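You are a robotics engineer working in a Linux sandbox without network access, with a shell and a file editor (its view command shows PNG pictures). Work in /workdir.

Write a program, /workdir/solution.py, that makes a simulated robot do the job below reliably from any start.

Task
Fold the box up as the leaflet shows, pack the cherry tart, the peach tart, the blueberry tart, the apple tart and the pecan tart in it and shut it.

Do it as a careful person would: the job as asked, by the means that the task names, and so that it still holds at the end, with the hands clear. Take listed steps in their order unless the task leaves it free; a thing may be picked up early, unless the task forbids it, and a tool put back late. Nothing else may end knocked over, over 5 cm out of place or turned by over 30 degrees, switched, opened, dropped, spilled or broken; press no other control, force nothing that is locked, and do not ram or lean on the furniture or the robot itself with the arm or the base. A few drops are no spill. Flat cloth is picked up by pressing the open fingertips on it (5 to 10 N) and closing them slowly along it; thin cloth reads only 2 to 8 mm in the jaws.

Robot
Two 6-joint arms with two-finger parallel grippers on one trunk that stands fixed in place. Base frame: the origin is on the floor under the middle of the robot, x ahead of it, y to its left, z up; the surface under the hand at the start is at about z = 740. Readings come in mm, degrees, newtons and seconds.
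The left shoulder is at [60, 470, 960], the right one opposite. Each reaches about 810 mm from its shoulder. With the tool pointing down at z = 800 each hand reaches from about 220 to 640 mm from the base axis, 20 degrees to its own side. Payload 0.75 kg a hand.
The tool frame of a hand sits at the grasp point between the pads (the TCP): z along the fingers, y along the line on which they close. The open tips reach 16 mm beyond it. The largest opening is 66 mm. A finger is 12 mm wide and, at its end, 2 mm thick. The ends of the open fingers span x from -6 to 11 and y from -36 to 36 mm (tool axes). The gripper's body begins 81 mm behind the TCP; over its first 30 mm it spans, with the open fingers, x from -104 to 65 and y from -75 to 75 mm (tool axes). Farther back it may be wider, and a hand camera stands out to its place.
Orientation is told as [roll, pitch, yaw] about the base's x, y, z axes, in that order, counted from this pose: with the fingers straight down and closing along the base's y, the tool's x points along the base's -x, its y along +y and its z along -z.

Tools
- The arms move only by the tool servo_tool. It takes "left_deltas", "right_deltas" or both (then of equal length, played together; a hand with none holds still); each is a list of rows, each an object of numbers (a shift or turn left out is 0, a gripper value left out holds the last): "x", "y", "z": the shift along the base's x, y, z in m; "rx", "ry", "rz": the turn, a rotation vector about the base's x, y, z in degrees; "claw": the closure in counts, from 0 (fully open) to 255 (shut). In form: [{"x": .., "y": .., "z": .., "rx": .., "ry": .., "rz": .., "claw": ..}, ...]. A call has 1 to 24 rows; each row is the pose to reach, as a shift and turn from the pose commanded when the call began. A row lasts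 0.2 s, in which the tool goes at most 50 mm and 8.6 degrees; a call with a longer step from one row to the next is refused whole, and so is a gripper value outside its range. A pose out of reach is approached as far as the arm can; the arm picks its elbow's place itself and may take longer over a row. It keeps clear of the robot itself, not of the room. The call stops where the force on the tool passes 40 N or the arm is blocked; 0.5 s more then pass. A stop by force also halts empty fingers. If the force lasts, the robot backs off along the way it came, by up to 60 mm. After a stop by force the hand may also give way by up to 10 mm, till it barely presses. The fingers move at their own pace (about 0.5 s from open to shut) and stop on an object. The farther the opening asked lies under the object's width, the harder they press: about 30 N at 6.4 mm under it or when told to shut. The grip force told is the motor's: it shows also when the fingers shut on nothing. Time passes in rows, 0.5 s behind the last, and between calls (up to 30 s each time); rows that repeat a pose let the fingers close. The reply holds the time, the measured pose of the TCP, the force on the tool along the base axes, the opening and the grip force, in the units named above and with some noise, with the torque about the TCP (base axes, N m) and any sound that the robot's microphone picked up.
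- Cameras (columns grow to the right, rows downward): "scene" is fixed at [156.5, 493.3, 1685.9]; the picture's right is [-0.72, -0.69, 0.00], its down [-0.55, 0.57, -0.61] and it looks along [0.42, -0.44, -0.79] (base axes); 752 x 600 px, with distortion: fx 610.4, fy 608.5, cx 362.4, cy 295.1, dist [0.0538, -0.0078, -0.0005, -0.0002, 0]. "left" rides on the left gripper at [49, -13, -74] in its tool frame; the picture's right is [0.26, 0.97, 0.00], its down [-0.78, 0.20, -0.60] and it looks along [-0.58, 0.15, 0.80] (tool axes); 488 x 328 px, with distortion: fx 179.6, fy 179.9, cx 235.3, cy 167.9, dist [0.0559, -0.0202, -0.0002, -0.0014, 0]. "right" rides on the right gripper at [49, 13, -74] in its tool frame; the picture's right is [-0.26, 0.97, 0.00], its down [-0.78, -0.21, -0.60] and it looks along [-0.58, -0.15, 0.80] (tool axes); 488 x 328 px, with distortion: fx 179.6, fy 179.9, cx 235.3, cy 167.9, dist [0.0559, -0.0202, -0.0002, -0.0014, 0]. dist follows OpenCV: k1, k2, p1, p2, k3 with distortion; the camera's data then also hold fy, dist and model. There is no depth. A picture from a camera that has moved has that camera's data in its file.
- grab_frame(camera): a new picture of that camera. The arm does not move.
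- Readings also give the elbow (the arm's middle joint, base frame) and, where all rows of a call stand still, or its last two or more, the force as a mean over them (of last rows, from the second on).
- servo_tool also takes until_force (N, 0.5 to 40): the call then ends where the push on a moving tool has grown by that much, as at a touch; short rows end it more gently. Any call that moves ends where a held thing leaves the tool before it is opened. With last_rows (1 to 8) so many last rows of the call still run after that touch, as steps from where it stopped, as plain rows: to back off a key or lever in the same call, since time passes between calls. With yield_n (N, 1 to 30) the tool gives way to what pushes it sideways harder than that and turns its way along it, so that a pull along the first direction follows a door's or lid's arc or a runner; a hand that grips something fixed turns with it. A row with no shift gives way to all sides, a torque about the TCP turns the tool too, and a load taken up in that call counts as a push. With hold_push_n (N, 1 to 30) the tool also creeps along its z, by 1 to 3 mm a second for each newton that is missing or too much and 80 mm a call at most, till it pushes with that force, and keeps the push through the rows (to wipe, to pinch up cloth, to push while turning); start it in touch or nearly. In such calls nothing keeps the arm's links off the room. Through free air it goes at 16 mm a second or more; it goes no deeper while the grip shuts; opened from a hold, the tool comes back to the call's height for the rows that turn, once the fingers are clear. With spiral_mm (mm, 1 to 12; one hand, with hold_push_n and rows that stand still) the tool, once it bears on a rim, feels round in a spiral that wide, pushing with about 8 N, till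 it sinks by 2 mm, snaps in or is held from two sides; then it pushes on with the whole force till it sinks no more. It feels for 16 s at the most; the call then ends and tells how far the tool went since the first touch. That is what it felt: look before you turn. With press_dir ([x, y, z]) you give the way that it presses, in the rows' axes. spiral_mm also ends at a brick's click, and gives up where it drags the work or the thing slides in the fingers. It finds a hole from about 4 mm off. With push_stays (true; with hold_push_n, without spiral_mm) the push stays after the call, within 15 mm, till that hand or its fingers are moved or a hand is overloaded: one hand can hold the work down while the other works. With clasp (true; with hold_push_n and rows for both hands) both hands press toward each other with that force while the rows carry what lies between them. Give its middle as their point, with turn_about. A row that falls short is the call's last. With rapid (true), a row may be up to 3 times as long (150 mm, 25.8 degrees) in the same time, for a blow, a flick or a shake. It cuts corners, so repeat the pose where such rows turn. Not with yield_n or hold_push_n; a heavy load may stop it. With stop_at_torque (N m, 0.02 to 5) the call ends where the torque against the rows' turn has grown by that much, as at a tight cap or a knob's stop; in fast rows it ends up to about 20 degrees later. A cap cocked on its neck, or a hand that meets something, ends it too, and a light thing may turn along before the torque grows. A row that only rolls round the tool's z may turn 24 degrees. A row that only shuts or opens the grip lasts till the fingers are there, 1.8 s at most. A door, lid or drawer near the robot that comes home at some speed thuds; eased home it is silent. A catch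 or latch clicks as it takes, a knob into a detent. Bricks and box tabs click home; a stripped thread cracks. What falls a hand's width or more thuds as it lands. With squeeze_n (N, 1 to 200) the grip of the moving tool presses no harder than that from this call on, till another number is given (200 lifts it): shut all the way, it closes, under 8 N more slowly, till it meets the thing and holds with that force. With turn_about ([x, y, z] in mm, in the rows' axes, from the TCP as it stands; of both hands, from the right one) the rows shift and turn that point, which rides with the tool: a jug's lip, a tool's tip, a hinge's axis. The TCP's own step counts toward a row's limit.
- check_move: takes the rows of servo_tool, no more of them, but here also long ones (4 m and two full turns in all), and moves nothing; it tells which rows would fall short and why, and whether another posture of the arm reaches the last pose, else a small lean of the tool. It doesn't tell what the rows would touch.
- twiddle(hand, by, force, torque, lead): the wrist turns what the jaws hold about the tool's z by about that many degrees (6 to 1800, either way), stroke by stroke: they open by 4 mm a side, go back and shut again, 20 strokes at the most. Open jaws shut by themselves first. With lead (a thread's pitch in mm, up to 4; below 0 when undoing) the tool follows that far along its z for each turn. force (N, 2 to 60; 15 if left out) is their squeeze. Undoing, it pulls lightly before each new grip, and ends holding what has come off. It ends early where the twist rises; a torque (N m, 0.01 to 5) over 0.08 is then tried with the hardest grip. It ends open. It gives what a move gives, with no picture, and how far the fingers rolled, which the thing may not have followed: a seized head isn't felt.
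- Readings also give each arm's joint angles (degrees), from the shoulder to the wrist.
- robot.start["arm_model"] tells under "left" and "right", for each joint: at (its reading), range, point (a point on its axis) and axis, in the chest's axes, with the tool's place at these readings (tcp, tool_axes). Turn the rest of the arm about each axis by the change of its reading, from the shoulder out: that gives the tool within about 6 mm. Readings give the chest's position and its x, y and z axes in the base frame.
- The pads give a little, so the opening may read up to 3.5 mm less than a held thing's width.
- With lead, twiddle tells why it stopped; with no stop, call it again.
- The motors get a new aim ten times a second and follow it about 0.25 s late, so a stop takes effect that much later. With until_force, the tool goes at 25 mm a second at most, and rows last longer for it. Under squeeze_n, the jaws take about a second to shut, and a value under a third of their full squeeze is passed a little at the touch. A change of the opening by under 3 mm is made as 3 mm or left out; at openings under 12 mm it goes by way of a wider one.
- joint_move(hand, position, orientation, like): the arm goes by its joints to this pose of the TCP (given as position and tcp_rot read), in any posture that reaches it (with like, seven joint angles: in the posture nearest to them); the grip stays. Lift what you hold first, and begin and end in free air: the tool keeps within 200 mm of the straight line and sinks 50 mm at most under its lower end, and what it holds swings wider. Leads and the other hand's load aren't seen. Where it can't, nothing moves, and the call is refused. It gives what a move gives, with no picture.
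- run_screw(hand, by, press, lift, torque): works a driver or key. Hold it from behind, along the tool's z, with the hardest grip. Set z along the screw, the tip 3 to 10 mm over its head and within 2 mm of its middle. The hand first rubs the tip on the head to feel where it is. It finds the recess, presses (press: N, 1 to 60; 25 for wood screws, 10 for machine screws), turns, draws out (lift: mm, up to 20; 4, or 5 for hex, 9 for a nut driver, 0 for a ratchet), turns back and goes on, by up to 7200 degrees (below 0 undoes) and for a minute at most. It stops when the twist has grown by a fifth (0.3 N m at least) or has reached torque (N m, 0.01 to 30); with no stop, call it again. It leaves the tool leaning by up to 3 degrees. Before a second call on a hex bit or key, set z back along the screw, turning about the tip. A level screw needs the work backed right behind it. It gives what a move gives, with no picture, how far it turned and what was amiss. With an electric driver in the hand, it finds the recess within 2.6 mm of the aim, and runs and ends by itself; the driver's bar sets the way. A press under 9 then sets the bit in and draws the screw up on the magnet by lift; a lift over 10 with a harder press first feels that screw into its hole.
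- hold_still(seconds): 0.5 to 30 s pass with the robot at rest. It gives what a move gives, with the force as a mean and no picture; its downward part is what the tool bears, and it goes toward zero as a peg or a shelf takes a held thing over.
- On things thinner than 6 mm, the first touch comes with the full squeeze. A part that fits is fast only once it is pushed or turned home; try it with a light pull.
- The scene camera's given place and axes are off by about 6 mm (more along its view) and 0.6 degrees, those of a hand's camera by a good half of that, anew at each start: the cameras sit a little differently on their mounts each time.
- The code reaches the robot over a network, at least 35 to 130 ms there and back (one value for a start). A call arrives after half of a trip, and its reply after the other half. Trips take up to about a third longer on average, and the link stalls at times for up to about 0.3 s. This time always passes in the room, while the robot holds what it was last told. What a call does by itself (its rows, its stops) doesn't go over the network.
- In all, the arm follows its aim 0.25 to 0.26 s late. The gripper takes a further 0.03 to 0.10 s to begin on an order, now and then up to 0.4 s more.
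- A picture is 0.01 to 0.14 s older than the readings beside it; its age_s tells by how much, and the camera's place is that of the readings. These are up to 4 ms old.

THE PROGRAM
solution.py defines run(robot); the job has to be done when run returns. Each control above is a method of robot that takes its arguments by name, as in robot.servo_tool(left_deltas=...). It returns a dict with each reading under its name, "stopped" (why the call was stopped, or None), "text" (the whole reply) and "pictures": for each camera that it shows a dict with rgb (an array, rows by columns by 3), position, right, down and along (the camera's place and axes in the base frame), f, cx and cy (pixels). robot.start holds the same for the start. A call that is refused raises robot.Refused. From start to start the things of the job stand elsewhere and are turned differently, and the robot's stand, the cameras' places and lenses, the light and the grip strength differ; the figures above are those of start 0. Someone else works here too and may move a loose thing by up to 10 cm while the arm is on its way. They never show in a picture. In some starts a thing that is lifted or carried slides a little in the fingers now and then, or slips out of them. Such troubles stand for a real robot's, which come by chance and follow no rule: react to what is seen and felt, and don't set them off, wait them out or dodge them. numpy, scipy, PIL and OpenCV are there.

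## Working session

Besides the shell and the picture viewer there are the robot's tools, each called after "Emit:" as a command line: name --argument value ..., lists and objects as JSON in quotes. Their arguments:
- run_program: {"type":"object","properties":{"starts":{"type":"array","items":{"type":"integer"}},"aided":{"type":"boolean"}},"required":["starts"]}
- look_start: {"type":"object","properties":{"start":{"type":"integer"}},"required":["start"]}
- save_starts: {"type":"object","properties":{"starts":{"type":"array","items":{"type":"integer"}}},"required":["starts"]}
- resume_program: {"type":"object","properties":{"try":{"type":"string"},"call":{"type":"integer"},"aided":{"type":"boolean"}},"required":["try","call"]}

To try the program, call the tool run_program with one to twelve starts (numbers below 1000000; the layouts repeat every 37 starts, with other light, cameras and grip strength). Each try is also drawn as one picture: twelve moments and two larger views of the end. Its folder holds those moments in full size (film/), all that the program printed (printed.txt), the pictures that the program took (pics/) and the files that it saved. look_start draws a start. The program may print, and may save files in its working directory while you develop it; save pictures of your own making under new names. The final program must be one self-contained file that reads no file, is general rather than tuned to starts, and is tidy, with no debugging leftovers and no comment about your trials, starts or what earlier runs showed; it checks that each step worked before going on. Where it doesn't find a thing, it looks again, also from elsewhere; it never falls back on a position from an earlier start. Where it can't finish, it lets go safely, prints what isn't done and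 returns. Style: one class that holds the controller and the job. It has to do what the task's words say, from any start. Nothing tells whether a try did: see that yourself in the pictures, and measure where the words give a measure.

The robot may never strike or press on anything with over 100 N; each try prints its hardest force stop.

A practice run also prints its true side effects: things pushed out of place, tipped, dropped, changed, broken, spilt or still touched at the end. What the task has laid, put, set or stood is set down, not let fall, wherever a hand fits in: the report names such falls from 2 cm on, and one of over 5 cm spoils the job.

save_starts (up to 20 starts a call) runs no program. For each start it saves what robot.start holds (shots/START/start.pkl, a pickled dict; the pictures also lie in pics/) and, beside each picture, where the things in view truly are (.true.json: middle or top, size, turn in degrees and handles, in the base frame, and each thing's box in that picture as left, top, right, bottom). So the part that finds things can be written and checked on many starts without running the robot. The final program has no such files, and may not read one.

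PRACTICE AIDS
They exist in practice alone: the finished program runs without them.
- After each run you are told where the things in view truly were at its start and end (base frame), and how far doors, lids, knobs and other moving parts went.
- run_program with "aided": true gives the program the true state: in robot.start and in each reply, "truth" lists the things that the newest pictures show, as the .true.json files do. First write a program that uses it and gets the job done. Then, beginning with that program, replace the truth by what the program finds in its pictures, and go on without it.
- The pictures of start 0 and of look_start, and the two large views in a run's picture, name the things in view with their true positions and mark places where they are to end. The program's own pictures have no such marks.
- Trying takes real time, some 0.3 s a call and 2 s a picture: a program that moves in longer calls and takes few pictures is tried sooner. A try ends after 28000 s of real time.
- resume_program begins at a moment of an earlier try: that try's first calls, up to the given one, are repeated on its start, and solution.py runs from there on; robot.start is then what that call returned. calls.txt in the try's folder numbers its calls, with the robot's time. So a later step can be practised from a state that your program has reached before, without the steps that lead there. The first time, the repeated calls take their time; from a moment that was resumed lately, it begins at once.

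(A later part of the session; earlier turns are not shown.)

View /workdir/runs/077_start744/film.png

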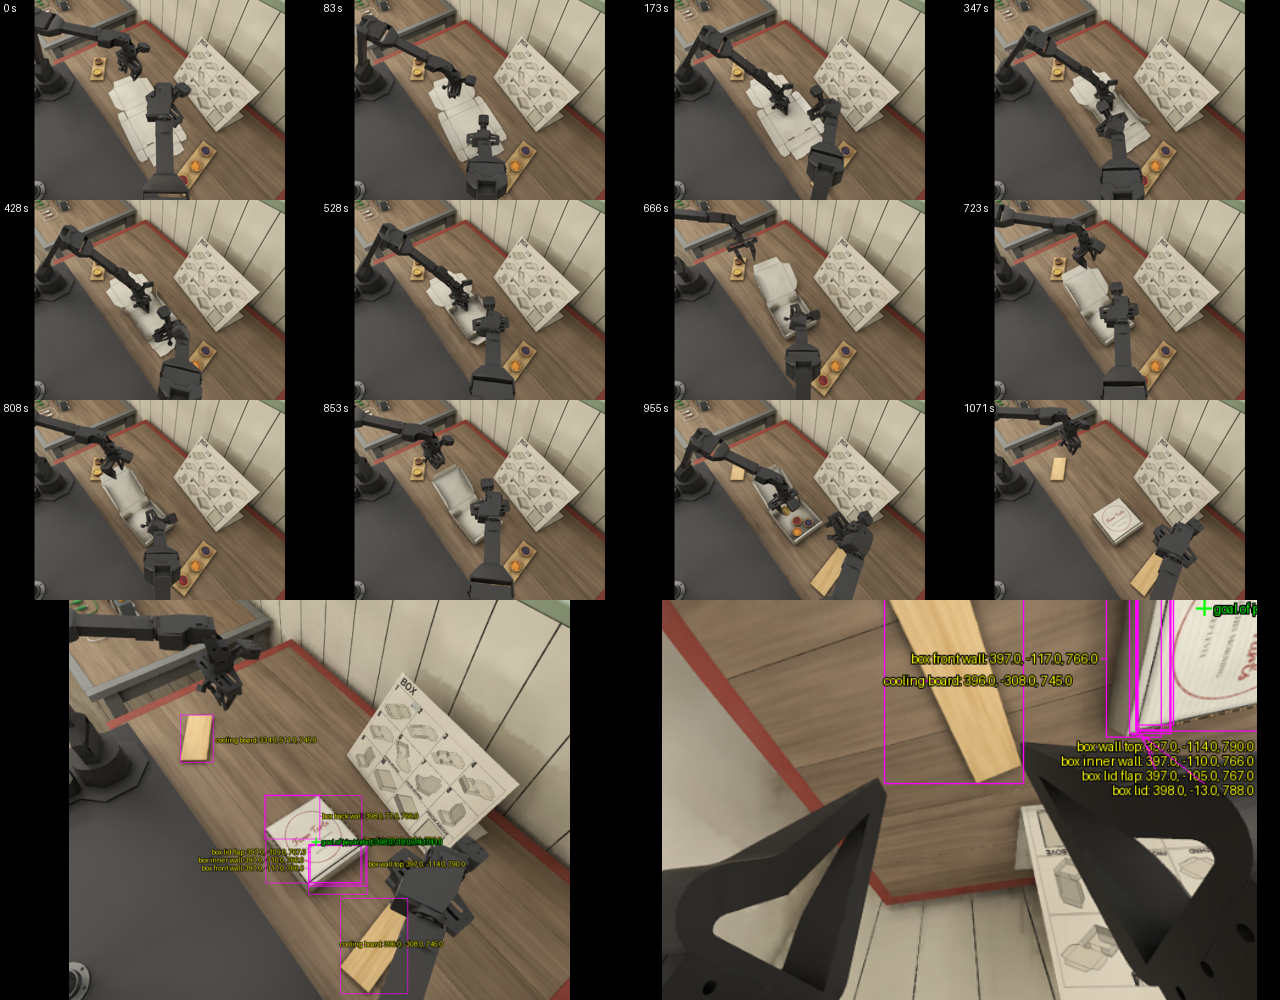

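```bash
cd /workdir && cat tools/final.sh && tools/final.sh; wc solution.py; awk 'length>120' solution.py | head; grep -nE "open\(|pickle|imwrite|np\.save|truth|\.true|debug|TODO|start [0-9]|run [0-9]" solution.py | head -30; diff -r src old/src5 && echo same
```

```text
#!/bin/bash
cd /workdir; { cat src/[a-y]_*.py; printf '\n\ndef run(robot):\n    BoxJob(robot).run()\n'; } > solution.py; python3 -m pyflakes solution.py; python3 -m py_compile solution.py; wc -l solution.py
1626 solution.py
 1626 10246 82027 solution.py
same
python3.13: No module named pyflakes
```

```bash
cd /workdir; ls runs | tail -20
```

```text
069_start255
070_start293
071_start293
072_start217
073_start255
074_start255
075_start255
076_start255
077_start741
077_start743
077_start744
077_start748
077_start749
077_start755
077_start756
077_start757
077_start763
077_start767
077_start770
077_start772
```

```bash
cd /workdir && sed -n 1,520p solution.py
```

```text
"""Fold a mailer box, pack five tarts in it and shut it, with two soft arms.

Lengths are in mm, angles in degrees and forces in N.  The box frame has its origin on the
table under the middle of the box's floor, y toward the lid and z up.
"""
import re
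from contextlib import suppress
from functools import partial
from itertools import product
from types import SimpleNamespace

import cv2
import numpy as np
from scipy.spatial.transform import Rotation


def vec(*values):
    return np.array(values, float)


def unit(v):
    return np.asarray(v, float) / np.linalg.norm(v)


def sin(angle):
    return np.sin(np.radians(angle))


def cos(angle):
    return np.cos(np.radians(angle))


def heading(v):
    return np.degrees(np.arctan2(v[1], v[0]))


def wrap(angle):
    return (angle + 180) % 360 - 180


def turn(rotvec):
    return Rotation.from_rotvec(np.asarray(rotvec, float), degrees=True).as_matrix()


def rotvec(R):
    return Rotation.from_matrix(R).as_rotvec(degrees=True)


def about_y(a):
    return np.array([[cos(a), 0, sin(a)], [0, 1, 0], [-sin(a), 0, cos(a)]])


def about_z(a):
    return np.array([[cos(a), -sin(a), 0], [sin(a), cos(a), 0], [0, 0, 1]])


def facing(azimuth, tilt, roll):
    """Tool axes for fingers that point toward an azimuth, tilted from straight down.

    With roll 0 the jaws close level and the camera is underneath; with roll 90 or -90 the
    finger on that side of the tool's y is the lower one."""
    return about_z(azimuth) @ about_y(-tilt) @ DOWN @ about_z(-roll)


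X, Y, Z = np.eye(3)
DOWN = np.diag([-1.0, 1.0, -1.0])
TABLE = 740.0

# The arms: waist, shoulder, elbow, forearm roll, wrist pitch, wrist roll.
HANDS = ('left', 'right')
SIDE = {'left': 1.0, 'right': -1.0}
JOINT_MIN = vec(-175, -104, 2, -175, -105, -175)
JOINT_MAX = vec(175, 70, 178, 175, 126, 175)
STIFFNESS = vec(0.75, 4.6, 3.96, 1.36, 0.65, 0.18)  # N m per degree
UPPER_ARM, FOREARM, WRIST = vec(59.55, 0, 300), 300.0, 199.75
WIDE = 66.0
TIP = (3, 0, 16)  # a point of the fingers: tool x, finger (-1, 1, or 0 for between them), tool z
GRASP = (3, 0, 0)
HULL = vec((3, -35, 16), (3, 35, 16), (0, -75, -81), (0, 75, -81), (-104, 0, -81), (65, 0, -81))  # of a hand


def chain(hand, q):
    """The TCP's pose, and a point and the axis of each joint."""
    s = SIDE[hand]
    shoulder = vec(60, 470 * s, 960)
    waist = about_z(-s * q[0])
    upper = waist @ about_y(q[1])
    elbow = shoulder + upper @ UPPER_ARM
    fore = upper @ about_y(q[2])
    wrist = elbow + FOREARM * fore[:, 2]
    rolled = fore @ about_z(-s * q[3])
    R = rolled @ about_y(q[4]) @ about_z(-s * q[5])
    points = np.array([shoulder, shoulder, elbow, wrist, wrist, wrist])
    axes = np.array([-s * Z, waist[:, 1], waist[:, 1], -s * fore[:, 2], rolled[:, 1], -s * R[:, 2]])
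    return wrist + WRIST * R[:, 2], R, points, axes


def forward(hand, q):
    return chain(hand, q)[:2]


def inverse(hand, p, R, near=None):
    """Joint angles for a TCP pose, with the wrist as near as may be to a given posture."""
    s = SIDE[hand]
    w = p - WRIST * R[:, 2] - vec(60, 470 * s, 960)
    upper, kink = np.linalg.norm(UPPER_ARM), heading(UPPER_ARM[::-2])
    bend = np.degrees(np.arccos(np.clip((w @ w - upper ** 2 - FOREARM ** 2) / (2 * upper * FOREARM), -1, 1)))
    lean = heading((w[2], np.hypot(w[0], w[1]))) - heading((upper + FOREARM * cos(bend), FOREARM * sin(bend)))
    M = (about_z(heading(w)) @ about_y(lean + bend)).T @ R
    pitch = np.degrees(np.arccos(np.clip(M[2, 2], -1, 1)))
    postures = [vec(-s * heading(w), lean - kink, bend + kink, -s * heading(k * M[:2, 2]), k * pitch,
                    -s * heading((-k * M[2, 0], k * M[2, 1]))) for k in (1, -1)]
    if near is None:
        return postures[0]
    return min((near + wrap(q - near) for q in postures), key=lambda q: np.abs(q - near).sum())


def slack(hand, q):
    """How far each joint sags under gravity, and how far its friction holds it back."""
    p, R, points, axes = chain(hand, q)

    def lever(joint, point):
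        return np.cross(point - points[joint], -Z) @ axes[joint] / 1000

    bracket = points[3] - 100 * R[:, 0]
    load = 2.41 * lever(1, points[2]) + 1.18 * lever(1, points[3]) + 0.53 * lever(1, p)
    sag = vec(0, 0.15 + load, 0.3, 2.9 * lever(3, p) + 1.8 * lever(3, bracket),
              1.15 * lever(4, p) + 0.78 * lever(4, bracket), 0)
    return sag, vec(0.18, 0.58 + 0.5 * abs(load), 0.45, 0.2, 0.25, 0.25)


def ease(hand, points, R):
    """By how many degrees fingertips at some places leave the joints within range, and elbow and wrist bent."""
    q = np.array([inverse(hand, point - R @ TIP, R) for point in points])
    return min((q - JOINT_MIN).min(), (JOINT_MAX - q).min(), q[:, 4].min() / 2 - 4, q[:, 2].min() / 2 - 12)


def easy_axes(hand, points, tilts):
    """Axes for level jaws, with the first of some tilts that gets a hand to some places at ease."""
    outward = heading(np.mean(points, axis=0) - vec(60, 470 * SIDE[hand], 0))
    choices = [facing(outward - SIDE[hand] * inward, tilt, 0) for tilt in tilts for inward in (0, 30, 60, 90)]
    return max(choices, key=lambda R: min(ease(hand, points, R), 4))


# The blank: each panel's parent, the outward normal and the place of its crease, and its outline.
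CARD = 3.0


def mirrored(half):
    return half + [(-x, y) for x, y in half[::-1]]


PANELS = {
    'floor': (None, None, 0, mirrored([(91.5, -96.5), (91.5, 96.5)])),
    'front': ('floor', -Y, 96.5, mirrored([(92.9, -145.5), (92.9, -96.5)])),
    'top': ('front', -Y, 144.3, mirrored([(89.2, -151.3), (89.2, -144.3)])),
    'inner': ('top', -Y, 151.3, mirrored([(86, -196.8), (89.2, -151.3)])),
    'back': ('floor', Y, 96.5, mirrored([(92, 96.5), (92, 146)])),
    'lid': ('back', Y, 145, mirrored([(88, 145), (88, 328)])),
    'flap': ('lid', Y, 328, mirrored([(82.6, 328), (70.8, 368.5)])),
}
for sign in (-1, 1):
    for kind, parent, normal, crease, outline in (
            ('side', 'floor', sign * X, 91.5, [(91.5, -94.2), (139.8, -94.2), (139.8, 94.2), (91.5, 94.2)]),
            ('front ear', ('side', sign), -Y, 93.5,
             [(95.3, -152.2), (128.4, -152.2), (138, -133.2), (138, -93.5), (95.3, -93.5)]),
            ('back ear', ('side', sign), Y, 93.5,
             [(95, 93.5), (138, 93.5), (138, 129.9), (128.2, 149.6), (95, 149.6)]),
            ('wing', 'lid', sign * X, 86.5, [(86.5, 152), (99, 157.5), (110, 168), (120, 181), (127.5, 196),
                                             (127.5, 306.5), (86.5, 320.7)])):
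        PANELS[kind, sign] = (parent, normal, crease, [(sign * x, y) for x, y in outline[::sign]])


def folded(panel, angles):
    """Rotation and shift that take a panel from its place in the flat blank to its folded place."""
    parent, normal, crease, _ = PANELS[panel]
    if parent is None:
        return np.eye(3), np.zeros(3)
    R, shift = folded(parent, angles)
    fold, pivot = turn(np.cross(normal, Z) * angles.get(panel, 0)), normal * crease + Z * CARD / 2
    return R @ fold, shift + R @ (pivot - fold @ pivot)


def on_panel(panel, angles, x, y, z=CARD / 2):
    R, shift = folded(panel, angles)
    return R @ vec(x, y, z) + shift


# ---- Seeing the box: its model's edges are matched with the pictures' ----

def solid(panel, outline, top=CARD, white=True):
    """A convex piece of the blank: its planes, which of them are white, and points along its edges."""
    corners = np.c_[outline, np.zeros(len(outline))]
    creases = [PANELS[other][1:3] for other in PANELS if other != 'floor' and panel in (other, PANELS[other][0])]
    planes, points = [(*Z, top, white), (*-Z, 0, white)], []
    for a, b in zip(corners, np.roll(corners, -1, 0)):
        along, count = unit(b - a), int(np.linalg.norm(b - a) / 5)
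        normal = np.cross(along, Z) * np.sign(np.cross(along, Z) @ (a - corners.mean(0)))
        planes.append((*normal, normal @ a, any(abs((a + b) / 2 @ n - at) < 1.7 for n, at in creases)))
        points += [(*a + (b - a) * (i + 0.5) / count + z * Z, *along) for i in range(count) for z in (0, CARD)]
    return list(PANELS).index(panel), np.array(planes), np.array(points)


SOLIDS = [solid(panel, PANELS[panel][3]) for panel in PANELS]
for sign in (-1, 1):
    SOLIDS += [solid('inner', vec((33.7, -196.7), (34.5, -199.8), (67, -199.8), (67.8, -196.7)) * (sign, 1)),
               solid('floor', vec((32, -91.2), (32, -86.9), (68.8, -86.9), (68.8, -91.2)) * (sign, 1), 3.05, False)]
SAMPLES = np.vstack([points for _, _, points in SOLIDS])
OWNERS = np.concatenate([np.full(len(points), owner) for owner, _, points in SOLIDS])
DIRECTIONS = 12


def arm_cover(data, joints):
    """Where the arms' links show in a picture."""
    cover = np.zeros(data['rgb'].shape[:2], np.uint8)
    for hand, q in joints.items():
        _, R, (shoulder, _, elbow, wrist, _, _), _ = chain(hand, q)
        kink = shoulder + about_z(-SIDE[hand] * q[0]) @ about_y(q[1]) @ (UPPER_ARM * Z)
        ends = np.array([shoulder, kink, elbow, wrist, wrist + 110 * R[:, 2]]) - data['position']
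        balls = np.linspace(ends[:-1], ends[1:], 20).reshape(-1, 3) @ vec(data['right'], data['down'], data['along']).T
        for x, y, z in balls[balls[:, 2] > 100]:
            scale = data['f'] / z
            cv2.circle(cover, (int(data['cx'] + x * scale), int(data['cy'] + y * scale)), int(40 * scale), 1, -1)
    return cover


def picture(camera, data, joints):
    """A picture with its lens, and for each direction how plainly white card gives way to brown."""
    rgb = data['rgb'].astype(np.float32)
    red, blue = (cv2.GaussianBlur(rgb[..., channel], (0, 0), 0.7) + 6 for channel in (0, 2))
    hue = cv2.GaussianBlur(np.log(red / blue), (0, 0), 1.0)
    fall, browning = (np.dstack([cv2.Sobel(image, -1, 1, 0), cv2.Sobel(image, -1, 0, 1)]) / 8
                      for image in (-blue, hue))
    steepness = np.linalg.norm(fall, axis=2) + 1e-6
    fall /= steepness[..., None]
    strength = steepness / cv2.GaussianBlur(blue, (0, 0), 4) * np.clip((fall * browning).sum(2) / 0.025, 0, 1) / 0.08
    edges = np.array([strength * np.maximum(fall @ np.float32((cos(a), sin(a))), 0) ** 6
                      for a in np.arange(DIRECTIONS) * 360 / DIRECTIONS])
    light = rgb.max(2) / np.percentile(rgb.max(2), 90)
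    dark = (light < 0.25) | (light < 0.42) & (hue < np.median(hue[light > 0.9]) + 0.12)
    robot = cv2.dilate(cv2.morphologyEx(dark.astype(np.uint8), cv2.MORPH_OPEN, np.ones((7, 7))), np.ones((5, 5)))
    if camera not in HANDS:
        robot |= arm_cover(data, joints)
    clear = np.pad(robot[2:-2, 2:-2] == 0, 2)
    lens = np.array([[data['f'], 0, data['cx']], [0, data['fy'], data['cy']], [0, 0, 1]])
    return SimpleNamespace(camera=camera, q=joints.get(camera), rgb=rgb, edges=edges * clear, clear=clear, lens=lens,
                           distortion=vec(*data['dist']), widened={})


def camera_pose(shot, belief):
    """A camera's place and axes in the base frame."""
    p, R = (np.zeros(3), np.eye(3)) if shot.q is None else forward(shot.camera, shot.q + belief['bias', shot.camera])
    mount = belief['mount', shot.camera]
    return p + R @ mount[:3], R @ belief['axes', shot.camera] @ turn(mount[3:])


def project(shot, belief, points):
    """The pixels of points in the base frame; far outside the picture for what lies behind."""
    eye, axes = camera_pose(shot, belief)
    x, y, z = np.moveaxis((points - eye) @ axes, -1, 0)
    x, y = x / np.maximum(z, 1e-3), y / np.maximum(z, 1e-3)
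    k1, k2, p1, p2, _ = shot.distortion
    r2 = np.minimum(x * x + y * y, 3.2)
    grow = 1 + r2 * (k1 + k2 * r2)
    return np.stack([x * grow + 2 * p1 * x * y + p2 * (r2 + 2 * x * x),
                     y * grow + 2 * p2 * x * y + p1 * (r2 + 2 * y * y)], -1) * np.diag(shot.lens)[:2] + shot.lens[:2, 2]


def at_pixels(image, pixels, *layer):
    """An image's values at the nearest pixels; those outside get the border's."""
    column, row = np.moveaxis(np.clip(pixels + 0.5, 0, vec(*image.shape[:-3:-1]) - 1).astype(int), -1, 0)
    return image[(*layer, row, column)]


def in_base(box, points):
    return points @ about_z(box[2]).T + vec(*box[:2], TABLE)


def placed(belief):
    """The rotation and the shift of every panel."""
    return tuple(map(np.array, zip(*(folded(panel, belief) for panel in PANELS))))


def edge_ends(placing, chosen, signs=1):
    """Points on the box's edges and their neighbours 1 mm along them, in the box frame."""
    R, shift = placing[0][OWNERS[chosen]], placing[1][OWNERS[chosen]]
    points = np.einsum('nij,nj->ni', R, SAMPLES[chosen, :3]) + shift
    return np.array([points, points + (np.einsum('nij,nj->in', R, SAMPLES[chosen, 3:]) * signs).T])


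def cast(eye, rays, placing):
    """How far rays get before they meet the box, and whether they meet it where it is white."""
    depth, white = np.full(len(rays), np.inf), np.zeros(len(rays), bool)
    for owner, planes, _ in SOLIDS:
        normals = planes[:, :3] @ placing[0][owner].T
        rate = normals @ rays.T + 1e-12
        reach = (planes[:, 3] + normals @ (placing[1][owner] - eye))[:, None] / rate
        entries = np.where(rate < 0, reach, -np.inf)
        entry = entries.max(0)
        met = (entry > 0) & (entry < depth) & (entry < np.where(rate > 0, reach, np.inf).min(0))
        depth[met], white[met] = entry[met], planes[entries[:, met].argmax(0), 4]
    return depth, white


def expected_edges(shot, belief, chosen=None):
    """The samples at which a camera should see white meet brown, and which way round."""
    chosen = np.arange(len(SAMPLES)) if chosen is None else chosen
    placing, box = placed(belief), belief['box']
    eye = (camera_pose(shot, belief)[0] - vec(*box[:2], TABLE)) @ about_z(box[2])
    points, ahead = edge_ends(placing, chosen)
    distance = np.linalg.norm(points - eye, axis=1)
    rays = (points - eye) / distance[:, None]
    across = np.cross(rays, ahead - points)
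    across *= 0.6 / shot.lens[0, 0] / (np.linalg.norm(across, axis=1, keepdims=True) + 1e-9)
    depth, white = (a.reshape(2, -1) for a in cast(eye, np.vstack([rays - across, rays + across]), placing))
    seen = (white[0] != white[1]) & (depth.min(0) > distance - 6)
    return chosen[seen], np.where(white[0], 1, -1)[seen]


def edge_pixels(shot, belief, ends):
    """Where edges show, their normals toward the brown side, the nearest direction, and their weights."""
    pixels, ahead = project(shot, belief, ends)
    along = ahead - pixels
    length = np.linalg.norm(along, axis=-1) + 1e-9
    normals = along[..., ::-1] * (-1, 1) / length[..., None]
    direction = np.rint(heading(np.moveaxis(normals, -1, 0)) * DIRECTIONS / 360).astype(int) % DIRECTIONS
    return pixels, normals, direction, np.minimum(length, 1) * at_pixels(shot.clear, pixels)


def support(shot, belief, ends, leeway):
    """How well a picture bears edges out, given some mm of leeway."""
    distance = np.linalg.norm(camera_pose(shot, belief)[0] - in_base(belief['box'], np.zeros(3)))
    leeway = int(np.ceil(leeway * shot.lens[0, 0] / max(distance, 180)))
    if leeway not in shot.widened:
        disc = cv2.getStructuringElement(cv2.MORPH_ELLIPSE, (2 * leeway + 1,) * 2)
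        shot.widened[leeway] = np.array([cv2.GaussianBlur(cv2.dilate(np.minimum(layer, 1), disc), (0, 0), leeway / 2)
                                         for layer in shot.edges])
    pixels, _, direction, weights = edge_pixels(shot, belief, ends)
    return np.sum(weights * (at_pixels(shot.widened[leeway], pixels, direction) - 0.3), axis=-1)


def hangs_from(panel, panels):
    """Whether a panel is one of some panels or hangs from one of them."""
    return panel is not None and (panel in panels or hangs_from(PANELS[panel][0], panels))


def carried_by(panels):
    """Which samples move with some panels."""
    return np.array([hangs_from(panel, panels) for panel in PANELS])[OWNERS]


def search_place(shots, belief, reach, swing, step, doubtful=()):
    """The box's place, out of a grid round the believed one, that the pictures bear out best."""
    shifts = np.arange(-(reach // step), reach // step + 1) * step
    shifts = np.array([(x, y, 0) for x in shifts for y in shifts])
    turns = np.arange(-(swing * 3 // step), swing * 3 // step + 1) * step / 3
    scores = np.zeros((len(turns), len(shifts)))
    sure = np.flatnonzero(~carried_by(doubtful))
    for shot in shots:
        chosen, signs = expected_edges(shot, belief, sure)
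        every = len(chosen) // 150 + 1
        ends = edge_ends(placed(belief), chosen[::every], signs[::every])
        for row, yaw in zip(scores, turns):
            trials = in_base(belief['box'] + yaw * Z, ends)[:, None] + shifts[:, None]
            row += every * support(shot, belief, trials, 0.7 * step)
    row, column = np.unravel_index(scores.argmax(), scores.shape)
    return {**belief, 'box': belief['box'] + shifts[column] + turns[row] * Z}, scores.max()


def search_angles(shots, belief, grid, leeway):
    """The angles of some panels, out of a grid, that the pictures bear out best."""
    samples = np.flatnonzero(carried_by(grid))[::3]

    def score(trial):
        return sum(support(shot, trial, in_base(trial['box'], edge_ends(
            placed(trial), *expected_edges(shot, trial, samples))), leeway) for shot in shots)

    return max(({**belief, **dict(zip(grid, angles))} for angles in product(*grid.values())), key=score)


def match(shot, belief, reach):
    """For each edge that should show, the best edge in the picture within some pixels of it."""
    chosen, signs = expected_edges(shot, belief)
    ends = in_base(belief['box'], edge_ends(placed(belief), chosen, signs))
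    pixels, normals, direction, weights = edge_pixels(shot, belief, ends)
    steps = np.arange(-reach, reach + 0.1, 0.5)
    lines = (pixels[:, None] + normals[:, None] * steps[:, None]).astype(np.float32)
    profiles = np.zeros(lines.shape[:2])
    for layer in np.unique(direction):
        own = lines[direction == layer]
        profiles[direction == layer] = cv2.remap(shot.edges[layer], own[..., 0], own[..., 1], cv2.INTER_CUBIC)
    before, peaks, after = profiles[:, :-2], profiles[:, 1:-1], profiles[:, 2:]
    merit = np.minimum(peaks, 1) * (peaks >= before) * (peaks > after) * (1 - 0.6 * (steps[1:-1] / reach) ** 2)
    best = np.arange(len(merit)), merit.argmax(1)
    bend = np.minimum(before[best] - 2 * peaks[best] + after[best], -1e-6)
    offsets = steps[best[1] + 1] + np.clip((before[best] - after[best]) / bend / 4, -0.5, 0.5)
    kept = weights > 0
    return SimpleNamespace(shot=shot, chosen=chosen[kept], signs=signs[kept], normals=normals[kept],
                           targets=(pixels + normals * offsets[:, None])[kept], weights=weights[kept],
                           found=(merit[best] > 0.25)[kept])


def misses(seen, belief, placing):
    points = in_base(belief['box'], edge_ends(placing, seen.chosen)[0])
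    return np.sum((project(seen.shot, belief, points) - seen.targets) * seen.normals, axis=1)


def adjust(matches, belief, prior, spreads, noise, rounds=2):
    """Robust least squares on the entries of a belief that have a spread.  Also tells their errors."""
    widths = np.hstack(list(spreads.values()))
    cuts = np.cumsum([np.size(spread) for spread in spreads.values()])[:-1]
    x, x0 = (np.hstack([source[key] for key in spreads]) for source in (belief, prior))
    weights = np.concatenate([seen.weights * seen.found for seen in matches])

    def entries(x):
        return {key: part if len(part) > 1 else part[0] for key, part in zip(spreads, np.split(x, cuts))}

    def residuals(x):
        trial = {**belief, **entries(x)}
        placing = placed(trial)
        return np.concatenate([misses(seen, trial, placing) for seen in matches])

    for _ in range(rounds):
        r = residuals(x)
        J = np.array([residuals(x + 0.01 * step) - r for step in np.eye(len(x))]) / 0.01
        change = np.zeros(len(x))
        for _ in range(5):
            trust = weights / (noise ** 2 + (r + change @ J) ** 2) / 4
            information = (J * trust) @ J.T + np.diag(widths ** -2.0)
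            change = -np.linalg.solve(information, J @ (trust * r) + (x - x0) / widths ** 2)
        x = x + change
    return {**belief, **entries(x)}, entries(np.sqrt(np.diag(np.linalg.inv(information))))


def refine(shots, belief, prior, spreads, reaches=(6, 4, 2.5)):
    """Match and adjust in turns.  Tells the belief, its errors and the last matches."""
    for reach in reaches:
        matches = [match(shot, belief, reach) for shot in shots]
        belief, errors = adjust(matches, belief, prior, spreads, reach / 4, 1)
    return belief, errors, matches


def agreement(matches, belief, panels=('floor',)):
    """How much edge that moves with some panels lies where it should in the pictures, and how much should show."""
    placing, counted = placed(belief), carried_by(panels)
    shown = [seen.weights * counted[seen.chosen] for seen in matches]
    good = [seen.found & (np.abs(misses(seen, belief, placing)) < 1.5) for seen in matches]
    return sum(map(np.dot, shown, good)), sum(map(np.sum, shown))


def guesses(shots, prior, panels):
    """Beliefs to start a fit from, ever farther from what was believed before."""
    belief, _ = search_place(shots, prior, 15, 5, 3, panels)
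    yield belief
    if panels:
        yield nudged(shots, belief, panels)
    belief, _ = search_place(shots, prior, 120, 40, 8, panels)
    for panel in panels:
        linked = [other for other in panels if hangs_from(other, [panel])][:2]
        belief = search_angles(shots, belief, {other: np.arange(-40.0, 121, 10) for other in linked}, 7)
    yield nudged(shots, belief, panels)


def nudged(shots, belief, panels):
    for panel in panels:
        belief = search_angles(shots, belief, {panel: belief[panel] + vec(0, -4, 4, -8, 8, -12, 12, -16, 16)}, 3)
    return belief


def track(shots, prior, panels):
    """What new pictures tell of the box's place and of some panels, and the share of its edges that agree."""
    spreads = {panel: 10 if panel in panels else 2 for panel in PANELS if panel in panels or prior[panel]}
    spreads['box'] = vec(10, 10, 4)
    for shot in shots:
        spreads.update({('bias', shot.camera): vec(0.05, 0.08, 0.1, 0.1, 0.15, 0.2)} if shot.camera in HANDS else
                       {('mount', shot.camera): vec(1, 1, 1, 0.05, 0.05, 0.05)})
    best, best_share = prior, -1
    for number, guess in enumerate(guesses(shots, prior, panels)):
        belief, errors, matches = refine(shots, guess, guess, spreads, (8, 6, 4, 2.5))
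        good, shown = agreement(matches, belief)
        share = good / max(shown, 50) * (errors['box'].max() < 4 and max(belief['front'], belief['back']) < 105)
        for panel in panels:
            good, shown = agreement(matches, belief, [panel])
            share -= max(0.8 - good / max(shown, 15), 0) / 2 / len(panels)
        if share > best_share + 0.03:
            best, best_share = belief, share
        if best_share > 0.8 and (number or not panels):
            break
    return best, best_share


def calibrate(shots, nominal, central):
    """Fit the flat blank, the arms' errors and the cameras' mounts to pictures from many places.

    Also tells how many of the pictures disagree with the result."""
    prior, _ = max((search_place([shot], nominal, 225, 180, 15) for shot in central), key=lambda found: found[1])
    matches = []
    for shot in shots:
        belief, _ = search_place([shot], prior, 60, 12, 8)
        spreads = {'box': vec(30, 30, 10), ('mount', shot.camera): vec(5, 5, 5, 1, 1, 1)}
        if shot.camera in HANDS:
            spreads['bias', shot.camera] = vec(1, 1, 1, 1, 1, 6)
        belief, _, seen = refine([shot], belief, belief, spreads, (10, 7, 5, 3, 2.5))
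        good, shown = agreement(seen, belief)
        if good > max(60, 0.7 * shown):
            matches += seen
    if not matches:
        return prior, len(shots)
    spreads = {'box': vec(30, 30, 10), ('mount', 'scene'): vec(8, 8, 8, 1, 1, 1)}
    for hand in HANDS:
        spreads['bias', hand], spreads['mount', hand] = vec(0.6, 0.6, 0.8, 1.5, 1.5, 6), vec(2.5, 2.5, 4, 0.4, 0.4, 0.4)
    belief = prior
    for noise in (20, 5, 1.5):
        belief, _ = adjust(matches, belief, prior, spreads, noise, 1)
    belief, _, matches = refine(shots, belief, prior, spreads, (4, 2.5))
    return belief, sum(good < 0.6 * shown - 20 for good, shown in (agreement([seen], belief) for seen in matches))


# ---- Seeing the tarts: a disc of filling in a ring of crust ----
```

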